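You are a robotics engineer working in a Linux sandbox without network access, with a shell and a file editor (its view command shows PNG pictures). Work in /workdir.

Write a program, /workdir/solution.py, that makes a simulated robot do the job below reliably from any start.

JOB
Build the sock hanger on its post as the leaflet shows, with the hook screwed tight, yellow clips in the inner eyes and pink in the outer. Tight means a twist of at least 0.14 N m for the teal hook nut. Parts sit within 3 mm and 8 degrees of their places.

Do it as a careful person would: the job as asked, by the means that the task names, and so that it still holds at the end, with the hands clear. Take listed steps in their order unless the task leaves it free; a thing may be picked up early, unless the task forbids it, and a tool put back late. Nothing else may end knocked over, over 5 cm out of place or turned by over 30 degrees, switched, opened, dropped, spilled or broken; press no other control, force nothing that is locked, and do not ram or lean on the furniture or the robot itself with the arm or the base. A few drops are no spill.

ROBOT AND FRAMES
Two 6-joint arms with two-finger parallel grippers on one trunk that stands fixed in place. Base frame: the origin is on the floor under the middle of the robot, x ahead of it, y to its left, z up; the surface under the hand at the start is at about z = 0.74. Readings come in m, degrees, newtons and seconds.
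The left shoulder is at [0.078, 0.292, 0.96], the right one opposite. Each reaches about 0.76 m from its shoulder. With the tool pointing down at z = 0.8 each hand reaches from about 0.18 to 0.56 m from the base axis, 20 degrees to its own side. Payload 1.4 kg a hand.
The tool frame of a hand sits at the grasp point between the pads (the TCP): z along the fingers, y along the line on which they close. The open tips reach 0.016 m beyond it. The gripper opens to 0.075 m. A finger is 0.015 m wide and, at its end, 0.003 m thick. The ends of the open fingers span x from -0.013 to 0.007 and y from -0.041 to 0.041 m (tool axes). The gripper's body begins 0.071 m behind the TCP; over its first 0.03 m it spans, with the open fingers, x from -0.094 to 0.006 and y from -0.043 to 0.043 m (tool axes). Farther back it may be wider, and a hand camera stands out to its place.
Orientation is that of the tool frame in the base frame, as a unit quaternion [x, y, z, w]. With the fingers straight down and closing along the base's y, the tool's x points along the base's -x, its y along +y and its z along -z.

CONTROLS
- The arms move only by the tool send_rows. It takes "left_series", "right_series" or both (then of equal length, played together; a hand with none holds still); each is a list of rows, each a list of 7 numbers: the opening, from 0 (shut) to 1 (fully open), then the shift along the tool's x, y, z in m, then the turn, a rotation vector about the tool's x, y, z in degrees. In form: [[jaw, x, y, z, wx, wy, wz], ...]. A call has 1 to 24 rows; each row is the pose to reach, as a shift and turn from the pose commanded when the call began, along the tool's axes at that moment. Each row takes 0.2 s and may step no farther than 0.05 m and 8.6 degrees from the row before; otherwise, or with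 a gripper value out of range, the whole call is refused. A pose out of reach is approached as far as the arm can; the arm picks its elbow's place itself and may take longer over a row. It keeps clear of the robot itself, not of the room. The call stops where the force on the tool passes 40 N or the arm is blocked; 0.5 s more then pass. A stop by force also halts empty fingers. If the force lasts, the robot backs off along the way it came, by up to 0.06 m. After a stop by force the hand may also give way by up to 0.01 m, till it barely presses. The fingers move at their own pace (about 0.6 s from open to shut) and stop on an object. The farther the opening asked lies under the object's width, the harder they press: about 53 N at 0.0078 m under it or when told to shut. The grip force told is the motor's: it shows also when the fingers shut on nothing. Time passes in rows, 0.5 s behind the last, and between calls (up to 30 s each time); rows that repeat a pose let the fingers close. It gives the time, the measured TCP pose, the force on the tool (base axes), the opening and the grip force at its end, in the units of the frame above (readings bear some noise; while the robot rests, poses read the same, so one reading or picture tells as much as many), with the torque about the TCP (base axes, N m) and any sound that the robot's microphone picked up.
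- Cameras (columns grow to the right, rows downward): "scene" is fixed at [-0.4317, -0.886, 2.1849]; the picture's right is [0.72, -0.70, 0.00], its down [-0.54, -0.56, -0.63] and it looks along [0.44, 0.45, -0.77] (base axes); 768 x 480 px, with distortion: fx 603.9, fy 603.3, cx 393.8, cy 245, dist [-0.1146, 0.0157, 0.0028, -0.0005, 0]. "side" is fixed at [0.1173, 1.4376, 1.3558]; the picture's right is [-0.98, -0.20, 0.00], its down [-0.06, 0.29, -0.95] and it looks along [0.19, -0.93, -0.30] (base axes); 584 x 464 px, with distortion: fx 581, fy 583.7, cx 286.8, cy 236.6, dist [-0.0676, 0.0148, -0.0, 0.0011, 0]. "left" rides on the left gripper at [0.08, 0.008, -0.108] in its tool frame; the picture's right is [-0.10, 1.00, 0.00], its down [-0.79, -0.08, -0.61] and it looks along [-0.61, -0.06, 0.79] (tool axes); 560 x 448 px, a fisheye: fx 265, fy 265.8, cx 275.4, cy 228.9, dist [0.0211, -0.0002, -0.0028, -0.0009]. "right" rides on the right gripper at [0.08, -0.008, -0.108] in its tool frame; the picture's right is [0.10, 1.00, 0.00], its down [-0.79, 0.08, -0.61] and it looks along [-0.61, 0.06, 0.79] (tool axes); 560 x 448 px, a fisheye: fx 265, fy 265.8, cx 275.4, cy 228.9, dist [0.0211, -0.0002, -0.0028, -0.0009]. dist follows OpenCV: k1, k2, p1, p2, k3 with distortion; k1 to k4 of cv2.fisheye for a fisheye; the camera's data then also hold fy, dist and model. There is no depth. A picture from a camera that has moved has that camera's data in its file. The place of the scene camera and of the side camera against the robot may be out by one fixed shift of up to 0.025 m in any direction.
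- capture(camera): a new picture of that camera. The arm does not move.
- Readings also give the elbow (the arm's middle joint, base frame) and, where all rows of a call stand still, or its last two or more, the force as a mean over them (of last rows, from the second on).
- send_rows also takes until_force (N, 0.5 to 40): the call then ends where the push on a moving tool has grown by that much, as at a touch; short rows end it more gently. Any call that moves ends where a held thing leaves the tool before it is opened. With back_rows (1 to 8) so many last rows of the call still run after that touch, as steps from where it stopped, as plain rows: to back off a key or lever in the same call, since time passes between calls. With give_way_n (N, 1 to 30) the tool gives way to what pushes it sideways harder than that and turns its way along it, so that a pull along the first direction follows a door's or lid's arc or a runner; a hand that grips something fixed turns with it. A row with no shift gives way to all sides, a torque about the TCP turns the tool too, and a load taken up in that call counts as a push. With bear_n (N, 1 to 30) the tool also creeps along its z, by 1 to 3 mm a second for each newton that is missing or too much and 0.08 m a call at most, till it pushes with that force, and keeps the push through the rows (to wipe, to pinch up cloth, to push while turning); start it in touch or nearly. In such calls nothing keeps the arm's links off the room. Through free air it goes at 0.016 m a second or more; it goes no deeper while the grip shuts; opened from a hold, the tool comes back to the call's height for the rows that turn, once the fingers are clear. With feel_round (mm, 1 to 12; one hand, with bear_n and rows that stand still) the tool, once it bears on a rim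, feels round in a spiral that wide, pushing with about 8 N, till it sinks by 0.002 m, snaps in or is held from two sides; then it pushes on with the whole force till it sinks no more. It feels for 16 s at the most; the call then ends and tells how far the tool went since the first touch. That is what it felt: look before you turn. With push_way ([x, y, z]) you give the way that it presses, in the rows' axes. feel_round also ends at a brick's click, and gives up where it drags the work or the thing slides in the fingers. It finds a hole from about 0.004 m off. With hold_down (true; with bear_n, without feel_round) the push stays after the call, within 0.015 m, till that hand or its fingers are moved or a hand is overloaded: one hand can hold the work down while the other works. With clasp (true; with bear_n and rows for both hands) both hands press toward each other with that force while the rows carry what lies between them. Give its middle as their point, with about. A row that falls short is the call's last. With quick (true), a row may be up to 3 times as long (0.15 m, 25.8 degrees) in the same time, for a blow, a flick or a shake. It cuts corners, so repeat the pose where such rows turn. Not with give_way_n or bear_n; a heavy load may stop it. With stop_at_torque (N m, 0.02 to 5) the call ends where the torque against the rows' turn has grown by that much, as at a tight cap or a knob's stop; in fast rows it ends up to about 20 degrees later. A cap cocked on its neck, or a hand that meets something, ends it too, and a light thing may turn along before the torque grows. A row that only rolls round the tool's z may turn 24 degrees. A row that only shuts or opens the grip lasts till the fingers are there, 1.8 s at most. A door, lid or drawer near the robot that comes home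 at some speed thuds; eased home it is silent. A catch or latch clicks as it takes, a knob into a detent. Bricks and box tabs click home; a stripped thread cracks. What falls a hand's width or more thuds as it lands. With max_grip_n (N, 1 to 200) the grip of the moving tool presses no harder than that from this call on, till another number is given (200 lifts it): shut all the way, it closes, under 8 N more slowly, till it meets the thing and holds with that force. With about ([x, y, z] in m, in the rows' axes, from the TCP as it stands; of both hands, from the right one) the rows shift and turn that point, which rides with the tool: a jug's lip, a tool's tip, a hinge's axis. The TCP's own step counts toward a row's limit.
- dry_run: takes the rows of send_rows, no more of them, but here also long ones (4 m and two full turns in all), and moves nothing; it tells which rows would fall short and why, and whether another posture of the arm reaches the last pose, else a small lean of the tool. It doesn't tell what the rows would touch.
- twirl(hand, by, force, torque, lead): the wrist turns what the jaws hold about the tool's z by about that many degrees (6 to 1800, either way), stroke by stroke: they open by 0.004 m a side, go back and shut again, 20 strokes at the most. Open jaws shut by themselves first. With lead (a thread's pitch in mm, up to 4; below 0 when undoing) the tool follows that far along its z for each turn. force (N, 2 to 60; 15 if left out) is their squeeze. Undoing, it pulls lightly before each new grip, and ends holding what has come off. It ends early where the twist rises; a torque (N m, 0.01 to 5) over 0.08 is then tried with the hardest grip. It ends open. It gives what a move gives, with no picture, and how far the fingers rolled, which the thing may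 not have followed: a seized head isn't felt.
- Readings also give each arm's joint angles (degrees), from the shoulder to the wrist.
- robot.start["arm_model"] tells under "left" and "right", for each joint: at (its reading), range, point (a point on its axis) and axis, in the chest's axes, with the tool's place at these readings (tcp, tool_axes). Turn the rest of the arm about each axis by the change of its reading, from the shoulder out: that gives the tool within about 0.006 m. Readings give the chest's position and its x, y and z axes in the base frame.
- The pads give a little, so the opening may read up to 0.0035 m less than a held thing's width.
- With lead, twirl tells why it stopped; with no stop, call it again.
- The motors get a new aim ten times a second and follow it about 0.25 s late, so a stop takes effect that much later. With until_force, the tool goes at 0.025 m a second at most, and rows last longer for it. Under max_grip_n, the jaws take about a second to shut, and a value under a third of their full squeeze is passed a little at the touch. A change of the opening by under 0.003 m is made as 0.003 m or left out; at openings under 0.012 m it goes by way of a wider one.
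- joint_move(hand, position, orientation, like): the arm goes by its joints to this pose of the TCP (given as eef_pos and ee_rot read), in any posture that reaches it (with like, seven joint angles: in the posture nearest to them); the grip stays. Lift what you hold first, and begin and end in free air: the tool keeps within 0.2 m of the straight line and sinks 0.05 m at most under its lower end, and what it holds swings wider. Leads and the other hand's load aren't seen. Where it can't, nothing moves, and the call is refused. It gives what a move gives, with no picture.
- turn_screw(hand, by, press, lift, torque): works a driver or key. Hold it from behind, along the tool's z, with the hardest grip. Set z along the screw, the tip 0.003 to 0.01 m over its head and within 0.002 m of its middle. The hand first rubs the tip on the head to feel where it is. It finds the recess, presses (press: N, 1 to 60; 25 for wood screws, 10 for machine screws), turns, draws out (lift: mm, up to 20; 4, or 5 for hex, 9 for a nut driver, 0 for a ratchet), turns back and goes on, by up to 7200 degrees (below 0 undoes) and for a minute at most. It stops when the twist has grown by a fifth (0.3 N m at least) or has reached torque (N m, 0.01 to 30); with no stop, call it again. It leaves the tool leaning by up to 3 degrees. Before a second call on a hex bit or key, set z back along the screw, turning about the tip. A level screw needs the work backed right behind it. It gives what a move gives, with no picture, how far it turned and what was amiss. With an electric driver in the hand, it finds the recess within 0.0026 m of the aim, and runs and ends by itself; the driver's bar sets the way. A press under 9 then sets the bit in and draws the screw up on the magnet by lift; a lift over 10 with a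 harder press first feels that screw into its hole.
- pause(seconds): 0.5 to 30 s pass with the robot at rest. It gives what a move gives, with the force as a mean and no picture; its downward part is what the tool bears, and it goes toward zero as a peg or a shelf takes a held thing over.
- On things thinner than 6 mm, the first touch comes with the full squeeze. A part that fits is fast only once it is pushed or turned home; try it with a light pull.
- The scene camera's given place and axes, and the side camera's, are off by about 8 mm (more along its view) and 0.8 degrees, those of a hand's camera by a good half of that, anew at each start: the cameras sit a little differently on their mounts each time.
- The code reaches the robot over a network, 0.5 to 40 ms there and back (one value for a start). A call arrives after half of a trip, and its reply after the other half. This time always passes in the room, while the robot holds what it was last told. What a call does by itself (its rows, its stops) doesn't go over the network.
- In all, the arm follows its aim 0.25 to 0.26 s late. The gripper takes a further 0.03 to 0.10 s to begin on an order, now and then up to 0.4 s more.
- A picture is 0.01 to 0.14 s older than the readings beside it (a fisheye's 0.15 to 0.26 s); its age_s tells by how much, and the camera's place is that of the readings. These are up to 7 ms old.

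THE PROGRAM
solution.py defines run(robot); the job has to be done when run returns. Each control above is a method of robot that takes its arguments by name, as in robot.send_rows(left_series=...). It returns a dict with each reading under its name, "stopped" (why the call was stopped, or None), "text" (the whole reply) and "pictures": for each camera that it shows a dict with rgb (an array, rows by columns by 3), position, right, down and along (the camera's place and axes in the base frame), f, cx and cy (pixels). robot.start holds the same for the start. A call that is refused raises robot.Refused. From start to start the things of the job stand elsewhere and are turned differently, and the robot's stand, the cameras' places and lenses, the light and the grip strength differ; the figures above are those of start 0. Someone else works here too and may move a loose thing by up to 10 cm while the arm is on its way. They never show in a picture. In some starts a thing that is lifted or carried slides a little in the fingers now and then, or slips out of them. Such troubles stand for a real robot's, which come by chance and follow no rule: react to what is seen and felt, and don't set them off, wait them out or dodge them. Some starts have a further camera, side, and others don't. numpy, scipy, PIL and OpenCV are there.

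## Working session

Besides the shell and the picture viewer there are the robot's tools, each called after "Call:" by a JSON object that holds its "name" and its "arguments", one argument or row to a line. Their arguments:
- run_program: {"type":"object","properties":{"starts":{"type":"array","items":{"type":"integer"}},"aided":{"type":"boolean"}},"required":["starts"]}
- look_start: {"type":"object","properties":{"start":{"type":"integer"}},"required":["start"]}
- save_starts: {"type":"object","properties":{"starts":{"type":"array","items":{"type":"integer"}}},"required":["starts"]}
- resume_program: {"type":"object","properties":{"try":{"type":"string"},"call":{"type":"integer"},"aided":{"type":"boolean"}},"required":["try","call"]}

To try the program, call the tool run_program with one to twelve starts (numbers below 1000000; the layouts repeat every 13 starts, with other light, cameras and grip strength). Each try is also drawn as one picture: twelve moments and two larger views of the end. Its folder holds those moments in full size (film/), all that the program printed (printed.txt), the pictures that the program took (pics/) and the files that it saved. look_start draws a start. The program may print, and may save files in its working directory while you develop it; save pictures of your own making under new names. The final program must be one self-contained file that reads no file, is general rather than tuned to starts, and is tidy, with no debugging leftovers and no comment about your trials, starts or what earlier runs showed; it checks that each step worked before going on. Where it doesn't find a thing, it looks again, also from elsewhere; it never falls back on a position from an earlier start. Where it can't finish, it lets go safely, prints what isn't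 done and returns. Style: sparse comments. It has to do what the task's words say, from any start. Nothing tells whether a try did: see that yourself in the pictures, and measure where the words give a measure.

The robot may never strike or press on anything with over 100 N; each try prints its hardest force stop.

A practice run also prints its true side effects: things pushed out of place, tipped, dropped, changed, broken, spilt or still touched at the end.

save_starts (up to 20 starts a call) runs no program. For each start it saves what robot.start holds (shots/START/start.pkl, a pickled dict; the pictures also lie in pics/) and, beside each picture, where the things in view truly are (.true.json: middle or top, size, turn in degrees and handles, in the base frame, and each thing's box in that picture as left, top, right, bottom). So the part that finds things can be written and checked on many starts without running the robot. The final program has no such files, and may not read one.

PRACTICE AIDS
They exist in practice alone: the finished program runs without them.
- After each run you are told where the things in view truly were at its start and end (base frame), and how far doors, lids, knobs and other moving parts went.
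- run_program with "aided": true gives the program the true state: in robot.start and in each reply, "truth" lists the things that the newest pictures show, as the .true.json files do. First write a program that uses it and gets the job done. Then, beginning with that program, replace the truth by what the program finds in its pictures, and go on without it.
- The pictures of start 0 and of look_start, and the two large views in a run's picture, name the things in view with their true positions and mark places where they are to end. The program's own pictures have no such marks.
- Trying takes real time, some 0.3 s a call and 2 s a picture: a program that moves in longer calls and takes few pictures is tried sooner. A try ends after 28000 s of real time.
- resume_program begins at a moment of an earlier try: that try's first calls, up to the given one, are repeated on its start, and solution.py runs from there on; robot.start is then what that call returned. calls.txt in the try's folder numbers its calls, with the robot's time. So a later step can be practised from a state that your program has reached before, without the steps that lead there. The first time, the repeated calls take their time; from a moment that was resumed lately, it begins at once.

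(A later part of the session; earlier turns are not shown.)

```bash
cd /workdir; cat src/a_geom.py src/b_solids.py src/c_models.py
```

```text
import contextlib
import itertools
import math
from collections import namedtuple

import cv2
import numpy as np
from scipy.linalg import block_diag
from scipy.ndimage import minimum_filter1d
from scipy.spatial import ConvexHull
from scipy.spatial.transform import Rotation

MM = 0.001
DEG = math.pi / 180
EX, EY, EZ = np.eye(3)
HANDS = ("left", "right")


# ---------------------------------------------------------------- frames

def unit(v):
    return v / np.maximum(np.linalg.norm(v, axis=-1, keepdims=True), 1e-12)


def rot(vector):
    return Rotation.from_rotvec(vector).as_matrix()


def rotvec(matrix):
    return Rotation.from_matrix(matrix).as_rotvec()


def frame(position=(0, 0, 0), rotation=np.eye(3)):
    position, rotation = np.asarray(position, float), np.asarray(rotation, float)
    T = np.zeros(np.broadcast_shapes(position.shape[:-1], rotation.shape[:-2]) + (4, 4))
    T[..., :3, :3], T[..., :3, 3], T[..., 3, 3] = rotation, position, 1
    return T


def skew(v):
    return np.array([[0, -v[2], v[1]], [v[2], 0, -v[0]], [-v[1], v[0], 0]])


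def spin(axis, angle):
    angle, K = np.asarray(angle, float)[..., None, None], skew(axis)
    return frame(rotation=np.eye(3) + np.sin(angle) * K + (1 - np.cos(angle)) * (K @ K))


def inv(T):
    back = np.swapaxes(T[..., :3, :3], -1, -2)
    return frame(-(back @ T[..., :3, 3:])[..., 0], back)


def apply(T, points):
    """Points moved by one pose, or by each of many."""
    shift = T[..., :3, 3]
    return np.asarray(points) @ np.swapaxes(T[..., :3, :3], -1, -2) + (shift if T.ndim == 2 else shift[..., None, :])


def nudged(T, step):
    """T shifted and turned about its own origin, along the outer axes."""
    return frame(T[..., :3, 3] + step[..., :3], rot(step[..., 3:]) @ T[..., :3, :3])


def gap(T, start):
    """The step for which nudged(start, step) is T."""
    return np.r_[T[:3, 3] - start[:3, 3], rotvec(T[:3, :3] @ start[:3, :3].T)]


def shifted(T, shift):
    return frame(T[..., :3, 3] + shift, T[..., :3, :3])


def lever(offset):
    """Turns a step about one point into the same step about a point that far from it."""
    return np.block([[np.eye(3), -skew(offset)], [np.zeros((3, 3)), np.eye(3)]])


def spread(shift, turn):
    """Covariance of a pose from its deviations in mm and degrees."""
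    return np.diag(np.r_[np.ones(3) * shift * MM, np.ones(3) * turn * DEG] ** 2)


def along(axis, side=None):
    z = unit(np.asarray(axis, float))
    if side is None:
        side = EX if abs(z[0]) < 0.9 else EY
    x = unit(side - z * (side @ z))
    return np.column_stack([x, np.cross(z, x), z])


def tool_pose(position, heading=0.0, pitch=0.0, roll=0.0):
    """Fingers down, camera behind; pitch swings the fingers toward the heading."""
    turn = spin(EZ, heading) @ spin(EY, math.pi - np.asarray(pitch)) @ spin(EX, roll)
    return frame(position, turn[..., :3, :3])


def wrap(angle):
    return (angle + math.pi) % (2 * math.pi) - math.pi


# ---------------------------------------------------------------- kinematics

SHOULDER = {"left": np.array([0.06, 0.3, 0.96]), "right": np.array([0.06, -0.3, 0.96])}
AXES = np.array([EZ, EY, EY, EY, EX, EZ])
LINKS = np.array([[0.02, 0, 0], [0, 0, 0.264], [-0.06, 0, 0.245], [0, 0, 0.074], [0, 0, 0],
                  [0.044, 0, 0.1663]])
LIMITS = np.radians([[-110, 110], [-60, 115], [30, 170], [-87, 87], [-85, 85], [-117, 117]])


def chain(hand, q):
    """Frames at the six joints and at the TCP."""
    q = np.asarray(q)
    frames = [frame(SHOULDER[hand] + np.zeros(q.shape[:-1] + (3,)))]
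    for i in range(6):
        frames.append(frames[-1] @ spin(AXES[i], q[..., i]) @ frame(LINKS[i]))
    return frames


def forward(hand, q):
    return chain(hand, q)[-1]


def jacobian(hand, q):
    frames = chain(hand, q)
    axes = np.array([F[:3, :3] @ axis for F, axis in zip(frames, AXES)])
    levers = frames[-1][:3, 3] - np.array([F[:3, 3] for F in frames[:6]])
    return np.hstack([np.cross(axes, levers), axes]).T


def inverse(hand, T):
    """Joint angles for TCP poses; out of reach, the elbow comes out straight."""
    R = T[..., :3, :3]
    wrist = T[..., :3, 3] - R @ LINKS[5] - SHOULDER[hand]
    swing = np.arctan2(wrist[..., 1], wrist[..., 0])
    R = spin(EZ, -swing)[..., :3, :3] @ R
    pitch = np.arctan2(R[..., 0, 2], R[..., 2, 2]) % (2 * math.pi)
    out = np.hypot(wrist[..., 0], wrist[..., 1]) - LINKS[0, 0] - LINKS[3, 2] * np.sin(pitch)
    up = wrist[..., 2] - LINKS[3, 2] * np.cos(pitch)
    upper, fore = np.linalg.norm(LINKS[1:3], axis=1)
    bend = np.arccos(np.clip((out ** 2 + up ** 2 - upper ** 2 - fore ** 2) / (2 * upper * fore), -1, 1))
    lift = np.arctan2(out, up) - np.arctan2(fore * np.sin(bend), upper + fore * np.cos(bend))
    elbow = bend + math.atan2(-LINKS[2, 0], LINKS[2, 2])
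    return np.stack([swing, lift, elbow, pitch - lift - elbow, -np.arcsin(np.clip(R[..., 1, 2], -1, 1)),
                     np.arctan2(R[..., 1, 0], R[..., 1, 1])], axis=-1)


def slack(q):
    """Angle left to the nearest joint limit."""
    return np.minimum(q - LIMITS[:, 0], LIMITS[:, 1] - q).min(axis=-1)


def weight_torques(hand, q):
    frames = chain(hand, q)
    origins = [F[:3, 3] for F in frames]
    masses = [(1, 1.3, (origins[1] + origins[2]) / 2), (2, 1.0, (origins[2] + origins[3]) / 2),
              (3, 0.45, origins[4]), (5, 0.9, apply(frames[6], [-0.044, 0, -0.1]))]
    moments = [sum(mass * (centre - origins[j]) for link, mass, centre in masses if link >= j) for j in range(6)]
    return np.array([frames[j][:3, :3] @ AXES[j] @ skew(9.81 * EZ) @ moments[j] for j in range(6)])


def read_joints(reply, hand):
    """Joint angles, sharpened by the finer reading of the TCP."""
    q = np.radians(np.delete(reply[hand + "_joint angles"], 2)) - [0, 0, 0, 0, math.pi / 2, 0]
    if hand == "left":
        q *= [-1, 1, 1, 1, -1, -1]
    J = jacobian(hand, q)[:3]
    miss = reply[hand + "_eef_pos"] - forward(hand, q)[:3, 3]
    return q + J.T @ np.linalg.solve(J @ J.T + 0.1 ** 2 * np.eye(3), miss)
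from a_geom import *


# ---------------------------------------------------------------- solids

ROOM, GREY, WOOD, WHITE, TEAL, YELLOW, PINK, BLACK, STEEL, RIM = range(10)
PLANES = 10


class Solid:
    """A convex hull or a tube, with samples of its edges: point, tangent and both faces' normals."""

    def __init__(self, colour, edges, centre, radius, planes=None, tube=None, place=np.eye(4)):
        self.colour, self.edges, self.centre, self.radius = colour, edges, centre, radius
        self.planes = np.zeros((PLANES, 4)) if planes is None else planes
        self.tube = np.zeros(3) if tube is None else tube
        self.place, self.back = place, inv(place)

    def distance(self, points):
        if not self.tube[0]:
            return (points @ self.planes[:, :3].T + self.planes[:, 3]).max(1)
        local = apply(self.back, points)
        radius = np.hypot(local[:, 0], local[:, 1])
        out = np.maximum(radius - self.tube[0], self.tube[1] - radius if self.tube[1] else -1)
        up = abs(local[:, 2]) - self.tube[2]
        return np.where((out > 0) & (up > 0), np.hypot(out, up), np.maximum(out, up))


def fractions(count):
    return (np.arange(count) + 0.5) / count


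def hull(colour, corners, step=4 * MM):
    corners = np.asarray(corners, float)
    shell = ConvexHull(corners)
    edges = []
    for i, j in zip(*np.nonzero(shell.neighbors > np.arange(len(shell.neighbors))[:, None])):
        first, second = shell.equations[i, :3], shell.equations[shell.neighbors[i, j], :3]
        if first @ second < 0.99999:
            a, b = corners[np.delete(shell.simplices[i], j)]
            for f in fractions(max(1, round(np.linalg.norm(b - a) / step))):
                edges.append([a + f * (b - a), unit(b - a), first, second])
    planes = np.unique(shell.equations.round(7) + 0.0, axis=0)
    planes = planes[np.minimum(np.arange(PLANES), len(planes) - 1)]
    centre = (corners.min(0) + corners.max(0)) / 2
    return Solid(colour, np.array(edges), centre, np.linalg.norm(corners - centre, axis=1).max(), planes=planes)


def box(colour, xs, ys, zs, place=np.eye(4), step=4 * MM):
    return hull(colour, apply(place, np.array(list(itertools.product(xs, ys, zs))) * MM), step)


def tube(colour, start, end, radius, bore=0.0, rims=True):
    start, end, radius, bore = np.array(start) * MM, np.array(end) * MM, radius * MM, bore * MM
    half = np.linalg.norm(end - start) / 2
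    place = frame((start + end) / 2, along(end - start))

    def spoke(angle):
        return np.array([math.cos(angle), math.sin(angle), 0])

    edges = []
    for r, out in ((radius, 1), (bore, -1)) if rims else ():
        for angle in 2 * math.pi * fractions(max(12, round(r * 2500))) if r else ():
            for z in (-1, 1):
                edges.append([r * spoke(angle) + z * half * EZ, spoke(angle + math.pi / 2), z * EZ, out * spoke(angle)])
    for angle in 2 * math.pi * fractions(36):
        for f in fractions(max(1, round(half / (1.5 * MM)))):
            edges.append([radius * spoke(angle) + (2 * f - 1) * half * EZ, EZ,
                          spoke(angle - 5 * DEG), spoke(angle + 5 * DEG)])
    edges = np.array(edges) @ place[:3, :3].T
    edges[:, 0] += place[:3, 3]
    return Solid(colour, edges, place[:3, 3], math.hypot(radius, half), tube=np.array([radius, bore, half]), place=place)


def upright(colour, x, y, low, high, radius, bore=0.0):
    return tube(colour, (x, y, low), (x, y, high), radius, bore)


def within(points, low, high):
    found = np.nonzero((points[:, 1] > low[1]) & (points[:, 1] < high[1]))[0]
    rest = points[found]
    return found[(rest[:, 0] > low[0]) & (rest[:, 0] < high[0]) & (rest[:, 2] > low[2]) & (rest[:, 2] < high[2])]


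def thinned(points, count):
    """So many of the points, spread as evenly as they can be."""
    chosen, room = [0], np.full(len(points), np.inf)
    while len(chosen) < count:
        room = np.minimum(room, np.linalg.norm(points - points[chosen[-1]], axis=1))
        chosen.append(room.argmax())
    return points[chosen]


class Shape:
    """Solids that make up one rigid thing."""

    def __init__(self, solids):
        self.solids = solids
        self.edges = np.concatenate([s.edges for s in solids])
        self.edge_colour = np.concatenate([np.full(len(s.edges), s.colour) for s in solids])
        for name in ("colour", "centre", "radius", "planes", "tube", "place"):
            setattr(self, name, np.array([getattr(s, name) for s in solids]))
        self.bounds = np.array([[s.edges[:, 0].min(0), s.edges[:, 0].max(0)] for s in solids])
        self.low, self.high = self.bounds[:, 0].min(0), self.bounds[:, 1].max(0)

    def distance(self, points, far=15 * MM):
        """Signed distance of points from the shape, up to a limit."""
        result = np.full(len(points), far)
        near = within(points, self.low - far, self.high + far)
        for solid, (low, high) in zip(self.solids, self.bounds) if len(near) else ():
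            close = near[within(points[near], low - far, high + far)]
            result[close] = np.minimum(result[close], solid.distance(points[close]))
        return result


class Scene:
    """Shapes at their poses, for casting rays."""

    def __init__(self, items):
        self.items = items
        self.owner = np.concatenate([np.full(len(shape.colour), i) for i, (shape, _) in enumerate(items)])
        self.centre = np.concatenate([apply(T, shape.centre) for shape, T in items])
        self.local = inv(np.concatenate([T @ shape.place for shape, T in items]))
        for name in ("colour", "radius", "planes", "tube"):
            setattr(self, name, np.concatenate([getattr(shape, name) for shape, _ in items]))

    def cast(self, eye, rays):
        """For each ray: the distance, colour and item of the first hit."""
        offset = self.centre - eye
        reach = rays @ offset.T
        near = ((offset ** 2).sum(1) - reach ** 2 < self.radius ** 2) & (reach > -self.radius)
        ray, solid = np.nonzero(near)
        origin = (self.local[:, :3, :3] @ eye + self.local[:, :3, 3])[solid]
        way = np.einsum("nij,nj->ni", self.local[solid, :3, :3], rays[ray])
        is_tube = self.tube[solid, 0] > 0
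        distance = np.empty(len(ray))
        distance[is_tube] = hit_tubes(origin[is_tube], way[is_tube], self.tube[solid[is_tube]])
        distance[~is_tube] = hit_hulls(origin[~is_tube], way[~is_tube], self.planes[solid[~is_tube]])
        depth, colour, owner = np.full(len(rays), np.inf), np.full(len(rays), ROOM), np.full(len(rays), -1)
        np.minimum.at(depth, ray, distance)
        first = np.isfinite(distance) & (distance == depth[ray])
        colour[ray[first]], owner[ray[first]] = self.colour[solid[first]], self.owner[solid[first]]
        return depth, colour, owner


def hit_hulls(origin, way, planes):
    height = np.einsum("nkj,nj->nk", planes[..., :3], origin) + planes[..., 3]
    slope = np.einsum("nkj,nj->nk", planes[..., :3], way) + 1e-12
    t = -height / slope
    enter, leave = np.where(slope < 0, t, -np.inf).max(1), np.where(slope > 0, t, np.inf).min(1)
    return np.where((enter < leave) & (enter > 0), enter, np.inf)


def hit_tubes(origin, way, size):
    a = (way[:, :2] ** 2).sum(1) + 1e-12
    middle = -(origin[:, :2] * way[:, :2]).sum(1) / a
    miss = (origin[:, :2] ** 2).sum(1) - a * middle ** 2
    outer, inner = np.sqrt(np.maximum(size[:, :2].T ** 2 - miss, 0) / a)
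    ends = (np.array([[-1], [1]]) * size[:, 2] - origin[:, 2]) / (way[:, 2] + 1e-12)
    enter, leave = np.maximum(middle - outer, ends.min(0)), np.minimum(middle + outer, ends.max(0))
    enter = np.where(abs(enter - middle) < inner, middle + inner, enter)
    return np.where((enter < leave) & (enter > 0), enter, np.inf)
from b_solids import *


# ---------------------------------------------------------------- the kit, in mm from the floor under the hub

TABLE_TOP, MAT_TOP, RAIL_TOP, DECK = 740, 749, 759, 817
SLOTS = np.radians([45, -45, 135, -135])
RACKS, RACK_HOLES = (-95, 15), (-205, -259, -313, -367)
PEG, INNER_EYE, OUTER_EYE = 20.1, 54.6, 114.6
ARM_THICK, DISC_THICK = 10, 8
NUT_SEAT, THREAD, STUD_TOP = 835, 6.4, 847
RING, RING_HEIGHT = 19.9, 55.7


def board_shape():
    solids = [box(WOOD, (-170, 130), (-410, 410), (TABLE_TOP, MAT_TOP - 0.4), step=9 * MM),
              box(GREY, (-165, 125), (-405, 405), (MAT_TOP - 0.5, MAT_TOP), step=9 * MM),
              box(WOOD, (-20, 20), (-20, 20), (MAT_TOP, 811)),
              upright(WOOD, 65, 335, MAT_TOP, 760, 3.5), upright(WOOD, 65, 235, MAT_TOP, 765, 3.5),
              upright(WOOD, 65, 235, MAT_TOP, 757, 10)]
    solids += [box(WOOD, (99, 111), (-5, 5), (MAT_TOP, DECK), spin(EZ, angle)) for angle in SLOTS]
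    solids += [box(WOOD, (x - 4, x + 4), (175, 395), (MAT_TOP, RAIL_TOP), step=6 * MM) for x in (-118, -28)]
    for x in RACKS:
        solids.append(box(WOOD, (x - 14, x + 14), (-397, -175), (DECK - 8, DECK), step=6 * MM))
        solids += [box(WOOD, (x - 14, x + 14), (y, y + 10), (MAT_TOP, DECK - 8)) for y in (-397, -185)]
    return Shape(solids)


def hub_shape():
    solids = [upright(WHITE, 0, 0, 811, DECK, 29), upright(STEEL, 0, 0, DECK, STUD_TOP, 4)]
    solids += [upright(WHITE, PEG * math.cos(angle), PEG * math.sin(angle), DECK, 824, 2.7) for angle in SLOTS]
    wall = [(7.6, 7.6)] + [(29 * math.cos(a), 29 * math.sin(a)) for a in np.linspace(15.2, 74.8, 7) * DEG]
    wall = np.array([(x, y, z) for x, y in wall for z in (DECK, 826)]) * MM
    return Shape(solids + [hull(WHITE, apply(spin(EZ, angle), wall)) for angle in SLOTS])


def arm_shape():
    """The origin lies under the root hole, x runs to the eyes."""
    wide, high = (-7, 7), (0, ARM_THICK)
    return Shape([box(TEAL, (-7.5, -3.3), wide, high), upright(TEAL, 0, 0, *high, 5, 3.3),
                  box(TEAL, (-3.3, 3.3), (3.3, 7), high), box(TEAL, (-3.3, 3.3), (-7, -3.3), high),
                  box(TEAL, (3.3, INNER_EYE - 8.6), wide, high), upright(TEAL, INNER_EYE, 0, *high, 13, 8.6),
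                  box(TEAL, (INNER_EYE + 8.6, OUTER_EYE - 8.6), wide, high), upright(TEAL, OUTER_EYE, 0, *high, 13, 8.6)])


def disc_shape():
    """Its rim may look lighter or darker than its face."""
    return Shape([upright(WHITE, 0, 0, DISC_THICK - 0.4, DISC_THICK, 28.5, 5), upright(RIM, 0, 0, 0, DISC_THICK - 0.4, 28.5, 5)])


def clip_shape(colour):
    """The origin lies under the head."""
    def peg(*cuts):
        return hull(colour, np.array([(x * wide, y * 4, z) for wide, z in cuts for x in (-1, 1) for y in (-1, 1)]) * MM, 3 * MM)

    return Shape([upright(colour, 0, 0, 0, 12.2, 10.6), upright(colour, 0, 0, 12.2, 14, 9), upright(colour, 0, 0, -10.3, 0, 7.5),
                  upright(colour, 0, 0, -13.7, -10.3, 2), peg((6.4, -13.7), (4.5, -37.5)), peg((4.5, -37.5), (5.3, -49), (2.9, -60))])


def nut_shape():
    """The origin lies under the bore, the hook opens toward x."""
    bend = [(RING * math.cos(a), 0, RING_HEIGHT + RING * math.sin(a)) for a in np.linspace(218.5, -10, 13) * DEG]
    path = [(0, 0, 20), (0, 0, 29.8)] + bend
    return Shape([upright(TEAL, 0, 0, 0, 17.5, 13.8), upright(TEAL, 0, 0, 17.5, 20, 11.5)]
                 + [tube(TEAL, a, b, 3.5, rims=b is path[-1]) for a, b in zip(path, path[1:])])


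# Cross-sections of a finger: z, x of its front edge, y of its pad at that edge and at the back, y of its outer face.
FINGER = np.array([(16, -3.9, 0.3, 0.25, 2.8), (8, -9.4, -0.1, 0.25, 4.25), (-2, -18.7, 0.2, 0.4, 5.95),
                   (-11, -26.3, 0.7, 0.9, 7.4), (-23, -40.4, 2.1, 1.6, 12.15), (-34, -67, 1.3, 2.3, 16.7),
                   (-44, -90, 0.3, 2.9, 20.8), (-56, -90, 3, 3.6, 25.35)])


def finger_shape(side):
    cuts = [[(front, side * pad, z), (front, side * (pad + 2), z), (7.15 - z / 110, side * heel, z),
             (7.15 - z / 110, side * outer, z)] for z, front, pad, heel, outer in FINGER]
    return Shape([hull(BLACK, np.array(a + b) * MM, 2 * MM) for a, b in zip(cuts, cuts[1:])])


BOARD, HUB = board_shape(), hub_shape()
TABLE = Shape([box(WOOD, (-225, 420), (-515, 515), (700, TABLE_TOP), step=20 * MM)])
FIXED = [(BOARD, np.eye(4)), (HUB, np.eye(4)), (TABLE, np.eye(4))]
FINGERS = {side: finger_shape(side) for side in (1, -1)}
PALM = Shape([box(BLACK, (-94, 11), (-70, 70), (-200, -53), step=20 * MM)])


def gripper_items(tool, width):
    return [(shape, tool @ frame(side * width / 2 * EY)) for side, shape in FINGERS.items()] + [(PALM, tool)]


def placed(x, y, z, turn=0.0):
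    return frame(np.array([x, y, z]) * MM) @ spin(EZ, turn)


def resting(height, tilt=0, roll=0):
    return placed(0, 0, height) @ spin(EX, tilt * DEG) @ spin(EZ, roll * DEG)


def turns(count):
    return spin(EZ, np.arange(count) * 2 * math.pi / count)


class Kind:
    """A sort of loose part: its shape, the ways it can lie, where it can be stowed, and the turns that don't change it."""

    def __init__(self, name, count, shape, rests, stows, symmetries):
        self.name, self.count, self.shape, self.colour = name, count, shape, shape.colour[0]
        self.rests, self.stows, self.symmetries = np.array(rests), np.array(stows), np.array(symmetries)
        self.round = len(symmetries) > 2
        cloud = np.random.default_rng(0).uniform(shape.low, shape.high, (20000, 3))
        depth = -shape.distance(cloud)
        self.core, self.centre = thinned(cloud[depth > 1.2 * MM], 60), cloud[depth > 0].mean(0)
        edges = shape.edges[:, 0]
        self.skin = thinned(edges[shape.distance(edges) > -0.3 * MM], 220)


ARM = Kind("hanger arm", 4, arm_shape(), [resting(0)],
           [placed(x, y, RAIL_TOP, turn) for x, turn in ((-135, 0), (-11, math.pi)) for y in np.arange(199, 380, 28.5)],
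           [np.eye(4), resting(ARM_THICK, 180)])
DISC = Kind("clamp disc", 1, disc_shape(), [resting(0)], [placed(65, 235, 757)], turns(24))
NUT = Kind("hook nut", 1, nut_shape(), [resting(0), resting(16.5, 102), resting(16.5, -102)],
           [placed(65, 335, MAT_TOP)], [np.eye(4)])
CLIPS = [Kind(f"{name} clip", 4, clip_shape(colour), [resting(10.2, 84), resting(10.2, 84, 90)],
              [placed(x, y, DECK, math.pi / 2) for x in RACKS for y in RACK_HOLES], turns(24))
         for name, colour in (("yellow", YELLOW), ("pink", PINK))]
KINDS = [ARM, DISC, NUT] + CLIPS

ARM_PLACES = spin(EZ, SLOTS) @ placed(PEG, 0, DECK)
EYES = {CLIPS[0]: placed(INNER_EYE, 0, ARM_THICK), CLIPS[1]: placed(OUTER_EYE, 0, ARM_THICK)}
PLACES = {ARM: ARM_PLACES, DISC: placed(0, 0, DECK + ARM_THICK)[None], NUT: placed(0, 0, NUT_SEAT + THREAD)[None],
          **{kind: ARM_PLACES @ eye for kind, eye in EYES.items()}}
ENTRIES = {ARM: (9,), DISC: (20,), NUT: (STUD_TOP - NUT_SEAT - THREAD,), CLIPS[0]: (60, 46, 10), CLIPS[1]: (60, 46, 10)}
LOOKALIKES = {ARM: placed(INNER_EYE + OUTER_EYE, 0, 0, math.pi), NUT: spin(EZ, math.pi)}
```

```bash
cd /workdir; cat src/d_view.py src/e_arm.py
```

```text
from c_models import *


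# ---------------------------------------------------------------- pictures

PAINT = np.array([[120, 120, 120], [135, 127, 116], [205, 170, 125], [225, 225, 230], [45, 165, 175],
                  [230, 200, 40], [235, 135, 190], [30, 30, 33], [100, 100, 110], [175, 175, 180]], float)


def tint(rgb):
    """Hue and saturation, and a little of the brightness: a measure that shade hardly changes."""
    light = rgb.mean(-1, keepdims=True)
    return (rgb - light) / (light + 25) + 0.05 * np.log(light + 25)


def contrast_table():
    """For each pair of colours, the mix of tints that steps by about one between them."""
    step = tint(PAINT)[:, None] - tint(PAINT)[None]
    for pair in ((WHITE, GREY), (WHITE, RIM), (RIM, GREY), (BLACK, GREY), (BLACK, WHITE), (BLACK, RIM), (BLACK, ROOM)):
        for a, b in (pair, pair[::-1]):
            step[a, b] = step[a, b].mean()
    step[STEEL] = step[:, STEEL] = 0
    for colour in (GREY, WOOD, WHITE, RIM):
        step[colour, ROOM] = step[ROOM, colour] = 0
    return step / np.maximum((step ** 2).sum(-1, keepdims=True), 1e-9)


CONTRAST = contrast_table()


class View:
    """One picture with its lens and the pose of its camera."""

    def __init__(self, picture):
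        self.rgb = np.asarray(picture["rgb"], np.float32)
        self.focal = np.array([picture["f"], picture.get("fy", picture["f"])])
        self.middle = np.array([picture["cx"], picture["cy"]])
        self.dist = np.asarray(picture.get("dist", np.zeros(5)), float)
        self.fisheye = picture.get("model") == "fisheye"
        axes = np.column_stack([picture[name] for name in ("right", "down", "along")])
        self.pose = frame(picture["position"], Rotation.from_matrix(axes).as_matrix())
        self.mount, self.width = np.eye(4), 0.0
        self.white, self.grey = np.ones(3, np.float32), 130.0

    def bent(self, angle):
        return angle * np.polyval(np.r_[self.dist[3::-1], 1], angle ** 2)

    def pixels(self, local):
        if self.fisheye:
            side = np.hypot(local[..., :1], local[..., 1:2]) + 1e-12
            flat = local[..., :2] / side * self.bent(np.minimum(np.arctan2(side, local[..., 2:]), 1.6))
        else:
            flat = np.clip(local[..., :2] / np.maximum(local[..., 2:], 1e-3), -1.2, 1.2)
            flat = flat * np.polyval([self.dist[1], self.dist[0], 1], (flat ** 2).sum(-1, keepdims=True))
        return flat * self.focal + self.middle

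    def project(self, points):
        return self.pixels((points - self.pose[:3, 3]) @ self.pose[:3, :3])

    def rays(self, pixels):
        flat = (pixels - self.middle) / self.focal
        size = np.linalg.norm(flat, axis=-1, keepdims=True) + 1e-12
        true = size.copy()
        for _ in range(5):
            true += size - (self.bent(true) if self.fisheye
                            else true * np.polyval([self.dist[1], self.dist[0], 1], true ** 2))
        angle = true if self.fisheye else np.arctan(true)
        return np.concatenate([flat / size * np.sin(angle), np.cos(angle)], axis=-1) @ self.pose[:3, :3].T

    def on_level(self, pixels, z):
        rays = self.rays(pixels)
        return self.pose[:3, 3] + rays * ((z - self.pose[2, 3]) / np.minimum(rays[..., 2:], -1e-3))

    def inside(self, pixels, margin=4):
        ok = ((pixels > margin) & (pixels < np.array(self.rgb.shape[1::-1]) - 1 - margin)).all(-1)
        if self.fisheye:
            ok &= np.linalg.norm(pixels - self.middle, axis=-1) < 1.06 * self.focal[0] - margin
        return ok

    def sample(self, pixels, image=None):
        pixels = pixels.astype(np.float32)
        return cv2.remap(self.rgb if image is None else image, pixels[..., 0], pixels[..., 1], cv2.INTER_LINEAR,
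                         borderMode=cv2.BORDER_REPLICATE)

    @property
    def tool(self):
        return self.pose @ inv(self.mount)

    def render(self, items, step=3):
        """Distance, colour and item that each pixel should show, with the gripper in view."""
        height, width = self.rgb.shape[:2]
        pixels = np.stack(np.meshgrid(np.arange(0, width, step), np.arange(0, height, step)), -1) + (step - 1) / 2
        maps = Scene(items + gripper_items(self.tool, self.width)).cast(self.pose[:3, 3], self.rays(pixels.reshape(-1, 2)))
        maps[0][~self.inside(pixels, 1).ravel()] = 0
        return [m.reshape(pixels.shape[:2]).repeat(step, 0).repeat(step, 1)[:height, :width] for m in maps]

    def balance(self, before):
        """Takes the mat as the measure of colour cast and brightness; where it hardly shows, an earlier picture."""
        mat = self.rgb[self.render(FIXED, 6)[1] == GREY]
        self.white, self.grey = before.white, before.grey
        if len(mat) > 12000:
            cast = (np.median(mat, 0) + 1) / PAINT[GREY]
            self.white, self.grey = np.float32(cast / cast.mean()), np.percentile(mat[:, 1], 70)

    def mask(self, colour, leeway=0.0):
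        r, g, b = np.moveaxis(cv2.GaussianBlur(self.rgb, (0, 0), 0.7) / self.white, -1, 0)
        light = (r + g + b) / 3 + 10
        red, yellow, margin = (r - g) / light, (g - b) / light, 4 / light - leeway
        if colour == TEAL:
            return (red < -0.12 - margin) & (abs(yellow) < 0.3)
        if colour == PINK:
            return (red > 0.11 + margin) & (red - 3.5 * yellow > 0.37 + 2 * margin)
        if colour == YELLOW:
            return yellow > 0.27 + 0.68 * np.maximum(red, 0) + margin
        if colour == WOOD:
            return (b < 0.8 * r) & (g < r) & (g > b)
        if leeway:
            return (yellow < 0.06) | (g > 1.2 * self.grey) & (b > 0.8 * r)
        return (b > 0.83 * r) & (g > 0.83 * r) & (r > 0.88 * g) & (g > 1.25 * self.grey) & (yellow < 0.09)

    def possible(self, colour):
        """Pixels that may be of the colour, in glare or in shade."""
        return self.mask(colour, 0.1) | (self.rgb.max(-1) < 0.35 * self.grey) | (self.rgb.min(-1) > 235)


class Outline:
    """The visible outline of some of a scene's items, with the picture's edge strength across it."""

    def __init__(self, view, scene, indices, span, most=900):
        self.view, self.span = view, span
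        eye = view.pose[:3, 3]
        found = []
        for i in indices:
            shape, T = scene.items[i]
            sight = shape.edges[:, 0] - apply(inv(T), eye)
            keep = np.nonzero((sight * shape.edges[:, 2]).sum(1) * (sight * shape.edges[:, 3]).sum(1) < 0)[0]
            edges = shape.edges[keep] @ T[:3, :3].T
            edges[:, 0] += T[:3, 3]
            found.append((edges, shape.edge_colour[keep], np.full(len(keep), i), keep))
        edges, colour, item, number = map(np.concatenate, zip(*found))
        points = edges[:, 0]
        pixels = view.project(points)
        normal = unit(view.project(points + 1e-4 * edges[:, 1]) - pixels)[:, ::-1] * [1, -1]
        outward = view.project(points + 1e-4 * (edges[:, 2] + edges[:, 3])) - pixels
        normal *= np.sign((normal * outward).sum(1))[:, None]
        keep = np.nonzero(view.inside(pixels))[0]
        keep = keep[::max(1, len(keep) // (2 * most))]
        probes = pixels[keep] + np.array([-0.3, -2.0, 0.6, 2.5])[:, None, None] * normal[keep]
        depth, seen, _ = (a.reshape(4, -1) for a in scene.cast(eye, view.rays(probes.reshape(-1, 2))))
        distance = np.linalg.norm(points[keep] - eye, axis=1)
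        clear = ((seen[0] == colour[keep]) & (seen[1] == seen[0]) & (seen[2] == seen[3])
                 & (depth[0] > distance - 6 * MM) & (depth[2] > distance - 6 * MM)
                 & CONTRAST[colour[keep], seen[2]].any(1))
        keep, self.beyond = keep[clear], seen[2][clear]
        self.points, self.pixels, self.normal = points[keep], pixels[keep], normal[keep]
        self.item, self.colour, self.number = item[keep], colour[keep], number[keep]
        self.offsets = np.arange(-span, span + 0.01, 0.5 if span < 8 else 1.0)
        self.strength, self.steep = self.profiles() if len(keep) else np.zeros((2, 0, len(self.offsets)))

    def profiles(self):
        """Across the outline: how far the colours step the expected way, and how steeply they change at all."""
        step = self.offsets[1] - self.offsets[0]
        taps = np.arange(-6, 7) * step
        offsets = np.arange(-self.span + taps[0], self.span - taps[0] + 0.01, step)
        spots = self.pixels[:, None] + offsets[:, None] * self.normal[:, None]
        across = self.normal[:, None, ::-1] * [0.9, -0.9]
        colours = (self.view.sample(spots + across) + self.view.sample(spots - across)) / 2

        def slope(values, width):
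            kernel = -taps * np.exp(-0.5 * (taps / width) ** 2)
            return np.lib.stride_tricks.sliding_window_view(values, len(taps), axis=1) @ (kernel / kernel[:6].sum())

        strength = slope(np.einsum("nkc,nc->nk", tint(colours), CONTRAST[self.colour, self.beyond]), 1.3)
        either_way = np.isin(self.colour, (WHITE, RIM)) & np.isin(self.beyond, (WHITE, RIM, GREY)) & ((self.colour == RIM) | (self.beyond == RIM))
        strength[either_way] = abs(strength[either_way])
        change = slope(colours, 0.3 + 0.8 * step)
        steep = np.linalg.norm(change - 0.6 * change.mean(-1, keepdims=True), axis=-1)
        return strength * self.view.inside(spots[:, 6:-6], 2), steep

    def slopes(self, origin):
        """Pixels that each point moves outward for a shift of the item and a turn about the origin."""
        shift = np.stack([((self.view.project(self.points + 1e-5 * e) - self.pixels) * self.normal).sum(1) / 1e-5
                          for e in np.eye(3)], axis=1)
        return np.hstack([shift, np.cross(self.points - origin, shift)])

    def matches(self, expected, width):
        """Offset of the best edge near the expected one, and how well it shows."""
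        before, steep, after = self.steep[:, :-2], self.steep[:, 1:-1], self.steep[:, 2:]
        trust = ((steep >= before) & (steep > after)) * np.clip(self.strength[:, 1:-1] / 0.3 - 0.3, 0, 1)
        near = np.exp(-0.5 * ((self.offsets[1:-1] - expected[:, None]) / width) ** 2)
        best = np.arange(len(steep)), (trust * np.sqrt(steep) * near).argmax(1)
        curve = np.minimum(before[best] - 2 * steep[best] + after[best], -1e-9)
        fine = np.clip(0.5 * (before[best] - after[best]) / curve, -0.5, 0.5)
        return self.offsets[1:-1][best[1]] + fine * (self.offsets[1] - self.offsets[0]), trust[best]


def best_overlay(outlines, slopes, mean, cover, tries=1200):
    """The step that lays the outlines best on edges, searched within the given spread."""
    rng = np.random.default_rng(0)
    weight = np.linalg.inv(cover)
    J = np.concatenate(slopes)
    offsets = outlines[0].offsets
    strength = np.clip(np.concatenate([o.strength for o in outlines]), -0.1, 0.5).astype(np.float32)
    pick = rng.permutation(len(J))[:260]
    J, strength = J[pick], np.pad(strength[pick], ((0, 0), (1, 1)))
    steps = rng.multivariate_normal(mean, cover, 2 * tries)
    for blur in (4.0, 3.0, 2.0, 1.5, 1.0):
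        soft = cv2.GaussianBlur(strength, (0, 1), blur) * math.sqrt(blur)
        k = np.clip((steps @ J.T - offsets[0]) / (offsets[1] - offsets[0]) + 1.5, 0, len(offsets) + 1).astype(int)
        score = soft[np.arange(len(J)), k].mean(1) - 0.001 * ((steps - mean) @ weight * (steps - mean)).sum(1)
        best = steps[np.argsort(-score)[:30]]
        jitter = np.linalg.inv(J.T @ J / len(J) / (0.6 * blur) ** 2 + 4 * weight)
        steps = best[rng.integers(30, size=tries)] + rng.multivariate_normal(0 * mean, jitter, tries)
    return best[0]


def settle(outlines, slopes, mean, cover, step, widths):
    """Robust least squares for the step; also its covariance and the share of the outline that was found."""
    J, weight = np.concatenate(slopes), np.linalg.inv(cover)
    noise = 0.5 ** 2 * (1 + len(J) / 60)
    for width in widths:
        offset, trust = map(np.concatenate, zip(*(o.matches(s @ step, width) for o, s in zip(outlines, slopes))))
        for _ in range(3):
            w = trust * np.maximum(1 - ((offset - J @ step) / (1.5 * width)) ** 2, 0) ** 2
            information = J.T @ (J * w[:, None]) / noise + weight
            step = np.linalg.solve(information, J.T @ (w * offset) / noise + weight @ mean)
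    return step, np.linalg.inv(information), (trust > 0) & (abs(offset - J @ step) < 1.2)


class Fit:
    def __init__(self, pose, cover, hits):
        self.pose, self.cover, self.count, self.total = pose, cover, int(hits.sum()), len(hits)
        self.share = hits.mean() if len(hits) else 0.0


def align(trace, prior, cover, sign=1, start=None, spans=(30, 6, 3)):
    """The pose, near the prior, at which trace(pose, span) gives outlines that lie on the pictures' edges."""
    pose = prior if start is None else start
    fit = Fit(pose, cover, np.zeros(0, bool))
    for span in spans:
        outlines = trace(pose, span)
        slopes = [sign * o.slopes(pose[:3, 3]) for o in outlines]
        if sum(map(len, slopes)) < 8:
            return Fit(pose, cover, np.zeros(0, bool))
        mean, step = gap(prior, pose), np.zeros(6)
        if span > 8:
            step = best_overlay(outlines, slopes, mean, cover)
        step, posterior, hits = settle(outlines, slopes, mean, cover, step, {6: (3, 2, 1.5), 3: (1.5, 1)}.get(span, (3, 2)))
        pose = nudged(pose, step)
        fit = Fit(pose, posterior, hits)
    return fit


def anneal(score, poses, schedule, rng, kept=40, tries=900, freedom=1):
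    """Improves poses by trying ever smaller steps from the best ones; the best come first."""
    for shift, turn, blur in schedule:
        values = score(poses, blur)
        best = np.argsort(-values)[:kept]
        parents, values = poses[best], values[best]
        steps = rng.normal(size=(tries, 6)) * rng.uniform(0.3, 1.2, (tries, 1)) * np.sqrt(np.diag(spread(shift, turn)))
        poses = np.concatenate([parents, nudged(parents[rng.integers(len(parents), size=tries)], steps * freedom)])
    return parents, values
from d_view import *
from dbg import *  # dbg


# ---------------------------------------------------------------- one arm

OPENING = 0.075
FRICTION_LAG = np.radians([0.18, 0.7, 0.5, 0.6, 0.4, 0.35])


class Calibration:
    """Kalman filter for how the tool truly lies against the board, given the joint readings.

    The state holds the shoulder's pose, the joints' offsets, sag and play, and what is left over near the last look.
    """

    LEFT_OVER = spread(0.7, 0.15)

    def __init__(self, hand, board):
        self.hand, self.shoulder = hand, inv(board) @ frame(SHOULDER[hand])
        self.state = np.r_[np.zeros(12), np.radians([0, 0, 0.3, 0.45, 1, 0, -0.2, -0.05, 0, -0.05, 0, -0.03]), np.zeros(6)]
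        self.cover = block_diag(spread(20, (1, 1, 3)), np.diag(np.radians(
            [1, 2, 3, 3, 3, 3, 0.01, 0.15, 0.2, 0.4, 0.7, 0.01, 0.12, 0.06, 0.06, 0.1, 0.12, 0.12]) ** 2), self.LEFT_OVER)

    def base(self):
        return nudged(self.shoulder, self.state[:6]) @ frame(-SHOULDER[self.hand])

    def true_joints(self, q, way):
        q = q + self.state[6:12]
        return q + self.state[12:18] * weight_torques(self.hand, q) + self.state[18:24] * way

    def tool(self, q, way):
        return nudged(self.base() @ forward(self.hand, self.true_joints(q, way)), self.state[24:])

    def rough_joints(self, tools):
        return inverse(self.hand, inv(self.base()) @ tools) - self.state[6:12] - self.state[12:18] * [0, 8, 5, 0.5, 0, 0]

    def joints(self, tool, way):
        true = inverse(self.hand, inv(self.base()) @ nudged(tool, -self.state[24:]))
        q = true - self.state[6:12]
        for _ in range(2):
            q = q + true - self.true_joints(q, way)
        return q

    def slopes(self, q, way, point):
        tip, base = self.tool(q, way)[:3, 3], self.base()
        J = np.kron(np.eye(2), base[:3, :3]) @ jacobian(self.hand, self.true_joints(q, way))
        load = weight_torques(self.hand, q + self.state[6:12])
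        return lever(point - tip) @ np.hstack([lever(tip - apply(base, SHOULDER[self.hand])), J, J * load, J * way, np.eye(6)])

    def moved(self, angle):
        kept = np.r_[np.ones(24), np.full(6, math.exp(-angle / 0.5) * 0.97)]
        self.state *= kept
        self.cover *= np.outer(kept, kept)
        self.cover[24:, 24:] += (1 - kept[-1] ** 2) * self.LEFT_OVER

    def board_shift(self, shift, turn):
        """What it adds to the covariance if the board may have slid by so much."""
        to_shoulder = lever(self.shoulder[:3, 3])
        return block_diag(to_shoulder @ spread((shift, shift, 0), (0, 0, turn)) @ to_shoulder.T, np.zeros((24, 24)))

    def correct(self, H, step, posterior):
        prior = H @ self.cover @ H.T
        gain = self.cover @ H.T @ np.linalg.inv(prior)
        self.state += gain @ step
        self.cover -= gain @ (prior - posterior) @ gain.T


class Arm:
    def __init__(self, robot, hand):
        self.robot, self.hand = robot, hand
        self.q = read_joints(robot.start, hand)
        self.aim, self.way, self.lag = self.q.copy(), np.zeros(6), np.outer([-1, 1], FRICTION_LAG)
        self.reply, self.jaw, self.width = robot.start, 1.0, robot.start[hand + "_width"]
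        self.view = View(robot.start["pictures"][hand])
        self.mount = inv(forward(hand, self.q)) @ self.view.pose
        self.calibration = Calibration(hand, np.eye(4))
        self.held, self.hold, self.first_hold, self.grip, self.opening = None, None, None, 0.0, OPENING

    @property
    def tool(self):
        return self.calibration.tool(self.q, self.way)

    @property
    def gripping(self):
        return self.width > max(self.grip - 5 * MM, 2.5 * MM)

    def carry_along(self):
        if self.held:
            self.held.pose = self.tool @ self.hold

    def reading(self, name):
        return np.array(self.reply[f"{self.hand}_{name}"])

    def note(self, reply):
        q = read_joints(reply, self.hand)
        if abs(q - self.q).max() > 0.05 * DEG:
            self.calibration.moved(np.linalg.norm(q - self.q))
        self.reply, self.q, self.width = reply, q, reply[self.hand + "_width"]
        self.carry_along()

    def picture(self):
        view = View(self.robot.capture(camera=self.hand)["pictures"][self.hand])
        view.pose, view.mount, view.width = self.tool @ self.mount, self.mount, self.width
        return view

    def send(self, aims, **options):
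        """Plays commanded joint angles as rows; False if the call was stopped."""
        poses = inv(forward(self.hand, self.aim)) @ forward(self.hand, np.array(aims))
        rows = np.column_stack([np.full(len(poses), self.jaw), poses[:, :3, 3], rotvec(poses[:, :3, :3]) / DEG])
        self.note(self.robot.send_rows(**{self.hand + "_series": rows.tolist()}, **options))
        self.aim = np.array(aims[-1])
        if self.reply["stopped"] or "bear_n" in options:
            self.relax()
        return not self.reply["stopped"]

    def relax(self):
        """Commands the pose that the arm has, so that it stops pressing and its command is known again."""
        reply, self.aim = self.reply, self.q.copy()
        pose = forward(self.hand, self.aim)
        self.note(self.robot.joint_move(hand=self.hand, position=pose[:3, 3].tolist(), like=list(reply[self.hand + "_joint angles"]),
                                        orientation=Rotation.from_matrix(pose[:3, :3]).as_quat().tolist()))
        self.reply = {**self.reply, "stopped": reply["stopped"], "text": reply["text"]}

    def short_steps(self, start, end):
        step = gap(forward(self.hand, end), forward(self.hand, start))
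        if np.linalg.norm(step[:3]) < 0.049 and np.linalg.norm(step[3:]) < 8.5 * DEG and abs(end - start).max() < 20 * DEG:
            return [end]
        return self.short_steps(start, (start + end) / 2) + self.short_steps((start + end) / 2, end)

    def follow(self, path, free=True, **options):
        """Runs through joint readings, leading each joint by its friction; False if it didn't get there."""
        start, aims, last, way = self.q, [self.aim], self.q, np.zeros(6)
        path = np.clip(path, *LIMITS.T)
        for q in path:
            moving = abs(q - last) > 0.06 * DEG
            way, last = np.where(moving, np.sign(q - last), way), np.where(moving, q, last)
            aims += self.short_steps(aims[-1], q + self.lead(way))
        self.way = np.where(way == 0, self.way, way)
        aims += aims[-1:]
        before = self.aim.copy()  # dbg
        if not all(self.send(aims[i:i + 24], **options) for i in range(1, len(aims), 24)):
            return False
        record(self.hand, start, np.array(path), before, self.aim.copy(), self.q.copy(), self.lead(way), way, free)  # dbg
        if free and abs(self.q - path[-1]).max() > 2.5 * DEG:
            self.relax()
            return False
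        if free and len(path) > 2:
            joints = np.nonzero(abs(path[-1] - path[-3]) > 0.5 * DEG)[0]
            self.lag[(way[joints] > 0).astype(int), joints] += 0.12 * np.clip(path[-1] - self.q, -0.5 * DEG, 0.5 * DEG)[joints]
        return True

    def lead(self, way):
        return np.where(way > 0, self.lag[1], self.lag[0]) * abs(way)

    def sweep(self, goal, pace=1.0):
        """Goes to joint readings on a straight line among the joints."""
        poses = forward(self.hand, np.linspace(self.q, goal, 9))
        steps = np.array([gap(b, a) for a, b in zip(poses, poses[1:])])
        length = np.maximum(np.linalg.norm(steps[:, :3], axis=1) / 0.04, np.linalg.norm(steps[:, 3:], axis=1) / (7.5 * DEG))
        count = 1 + int(8 * length.max() / pace)
        shares = np.interp(np.arange(1, count + 3), [0, 1, count + 1, count + 2], [0, 0.3, count - 0.3, count]) / count
        return self.follow(self.q + shares[:, None] * (goal - self.q))

    def glide(self, goal, pace=8 * MM, free=True, **options):
        """Takes the tool straight to a pose."""
        step = gap(self.tool, goal)
        count = max(3, math.ceil(max(np.linalg.norm(step[:3]), np.linalg.norm(step[3:]) * 0.1) / pace))
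        change = self.calibration.joints(goal, self.way) - self.calibration.joints(nudged(goal, step * 0.2), self.way)
        way = np.where(abs(change) > 0.012 * DEG, np.sign(change), self.way)
        rests = (1 + np.cos(np.arange(1, count + 1) / count * math.pi)) / 2
        return self.follow([self.calibration.joints(nudged(goal, step * rest), way) for rest in rests], free, **options)

    def trace(self, tools, free=True, **options):
        """Takes the tool through poses."""
        return self.follow([self.calibration.joints(tool, self.way) for tool in tools], free, **options)

    def set_jaw(self, width, **options):
        jaw, self.jaw = self.jaw, float(np.clip(width / OPENING, 0, 1))
        if jaw != self.jaw:
            self.send([self.aim], **options)
```

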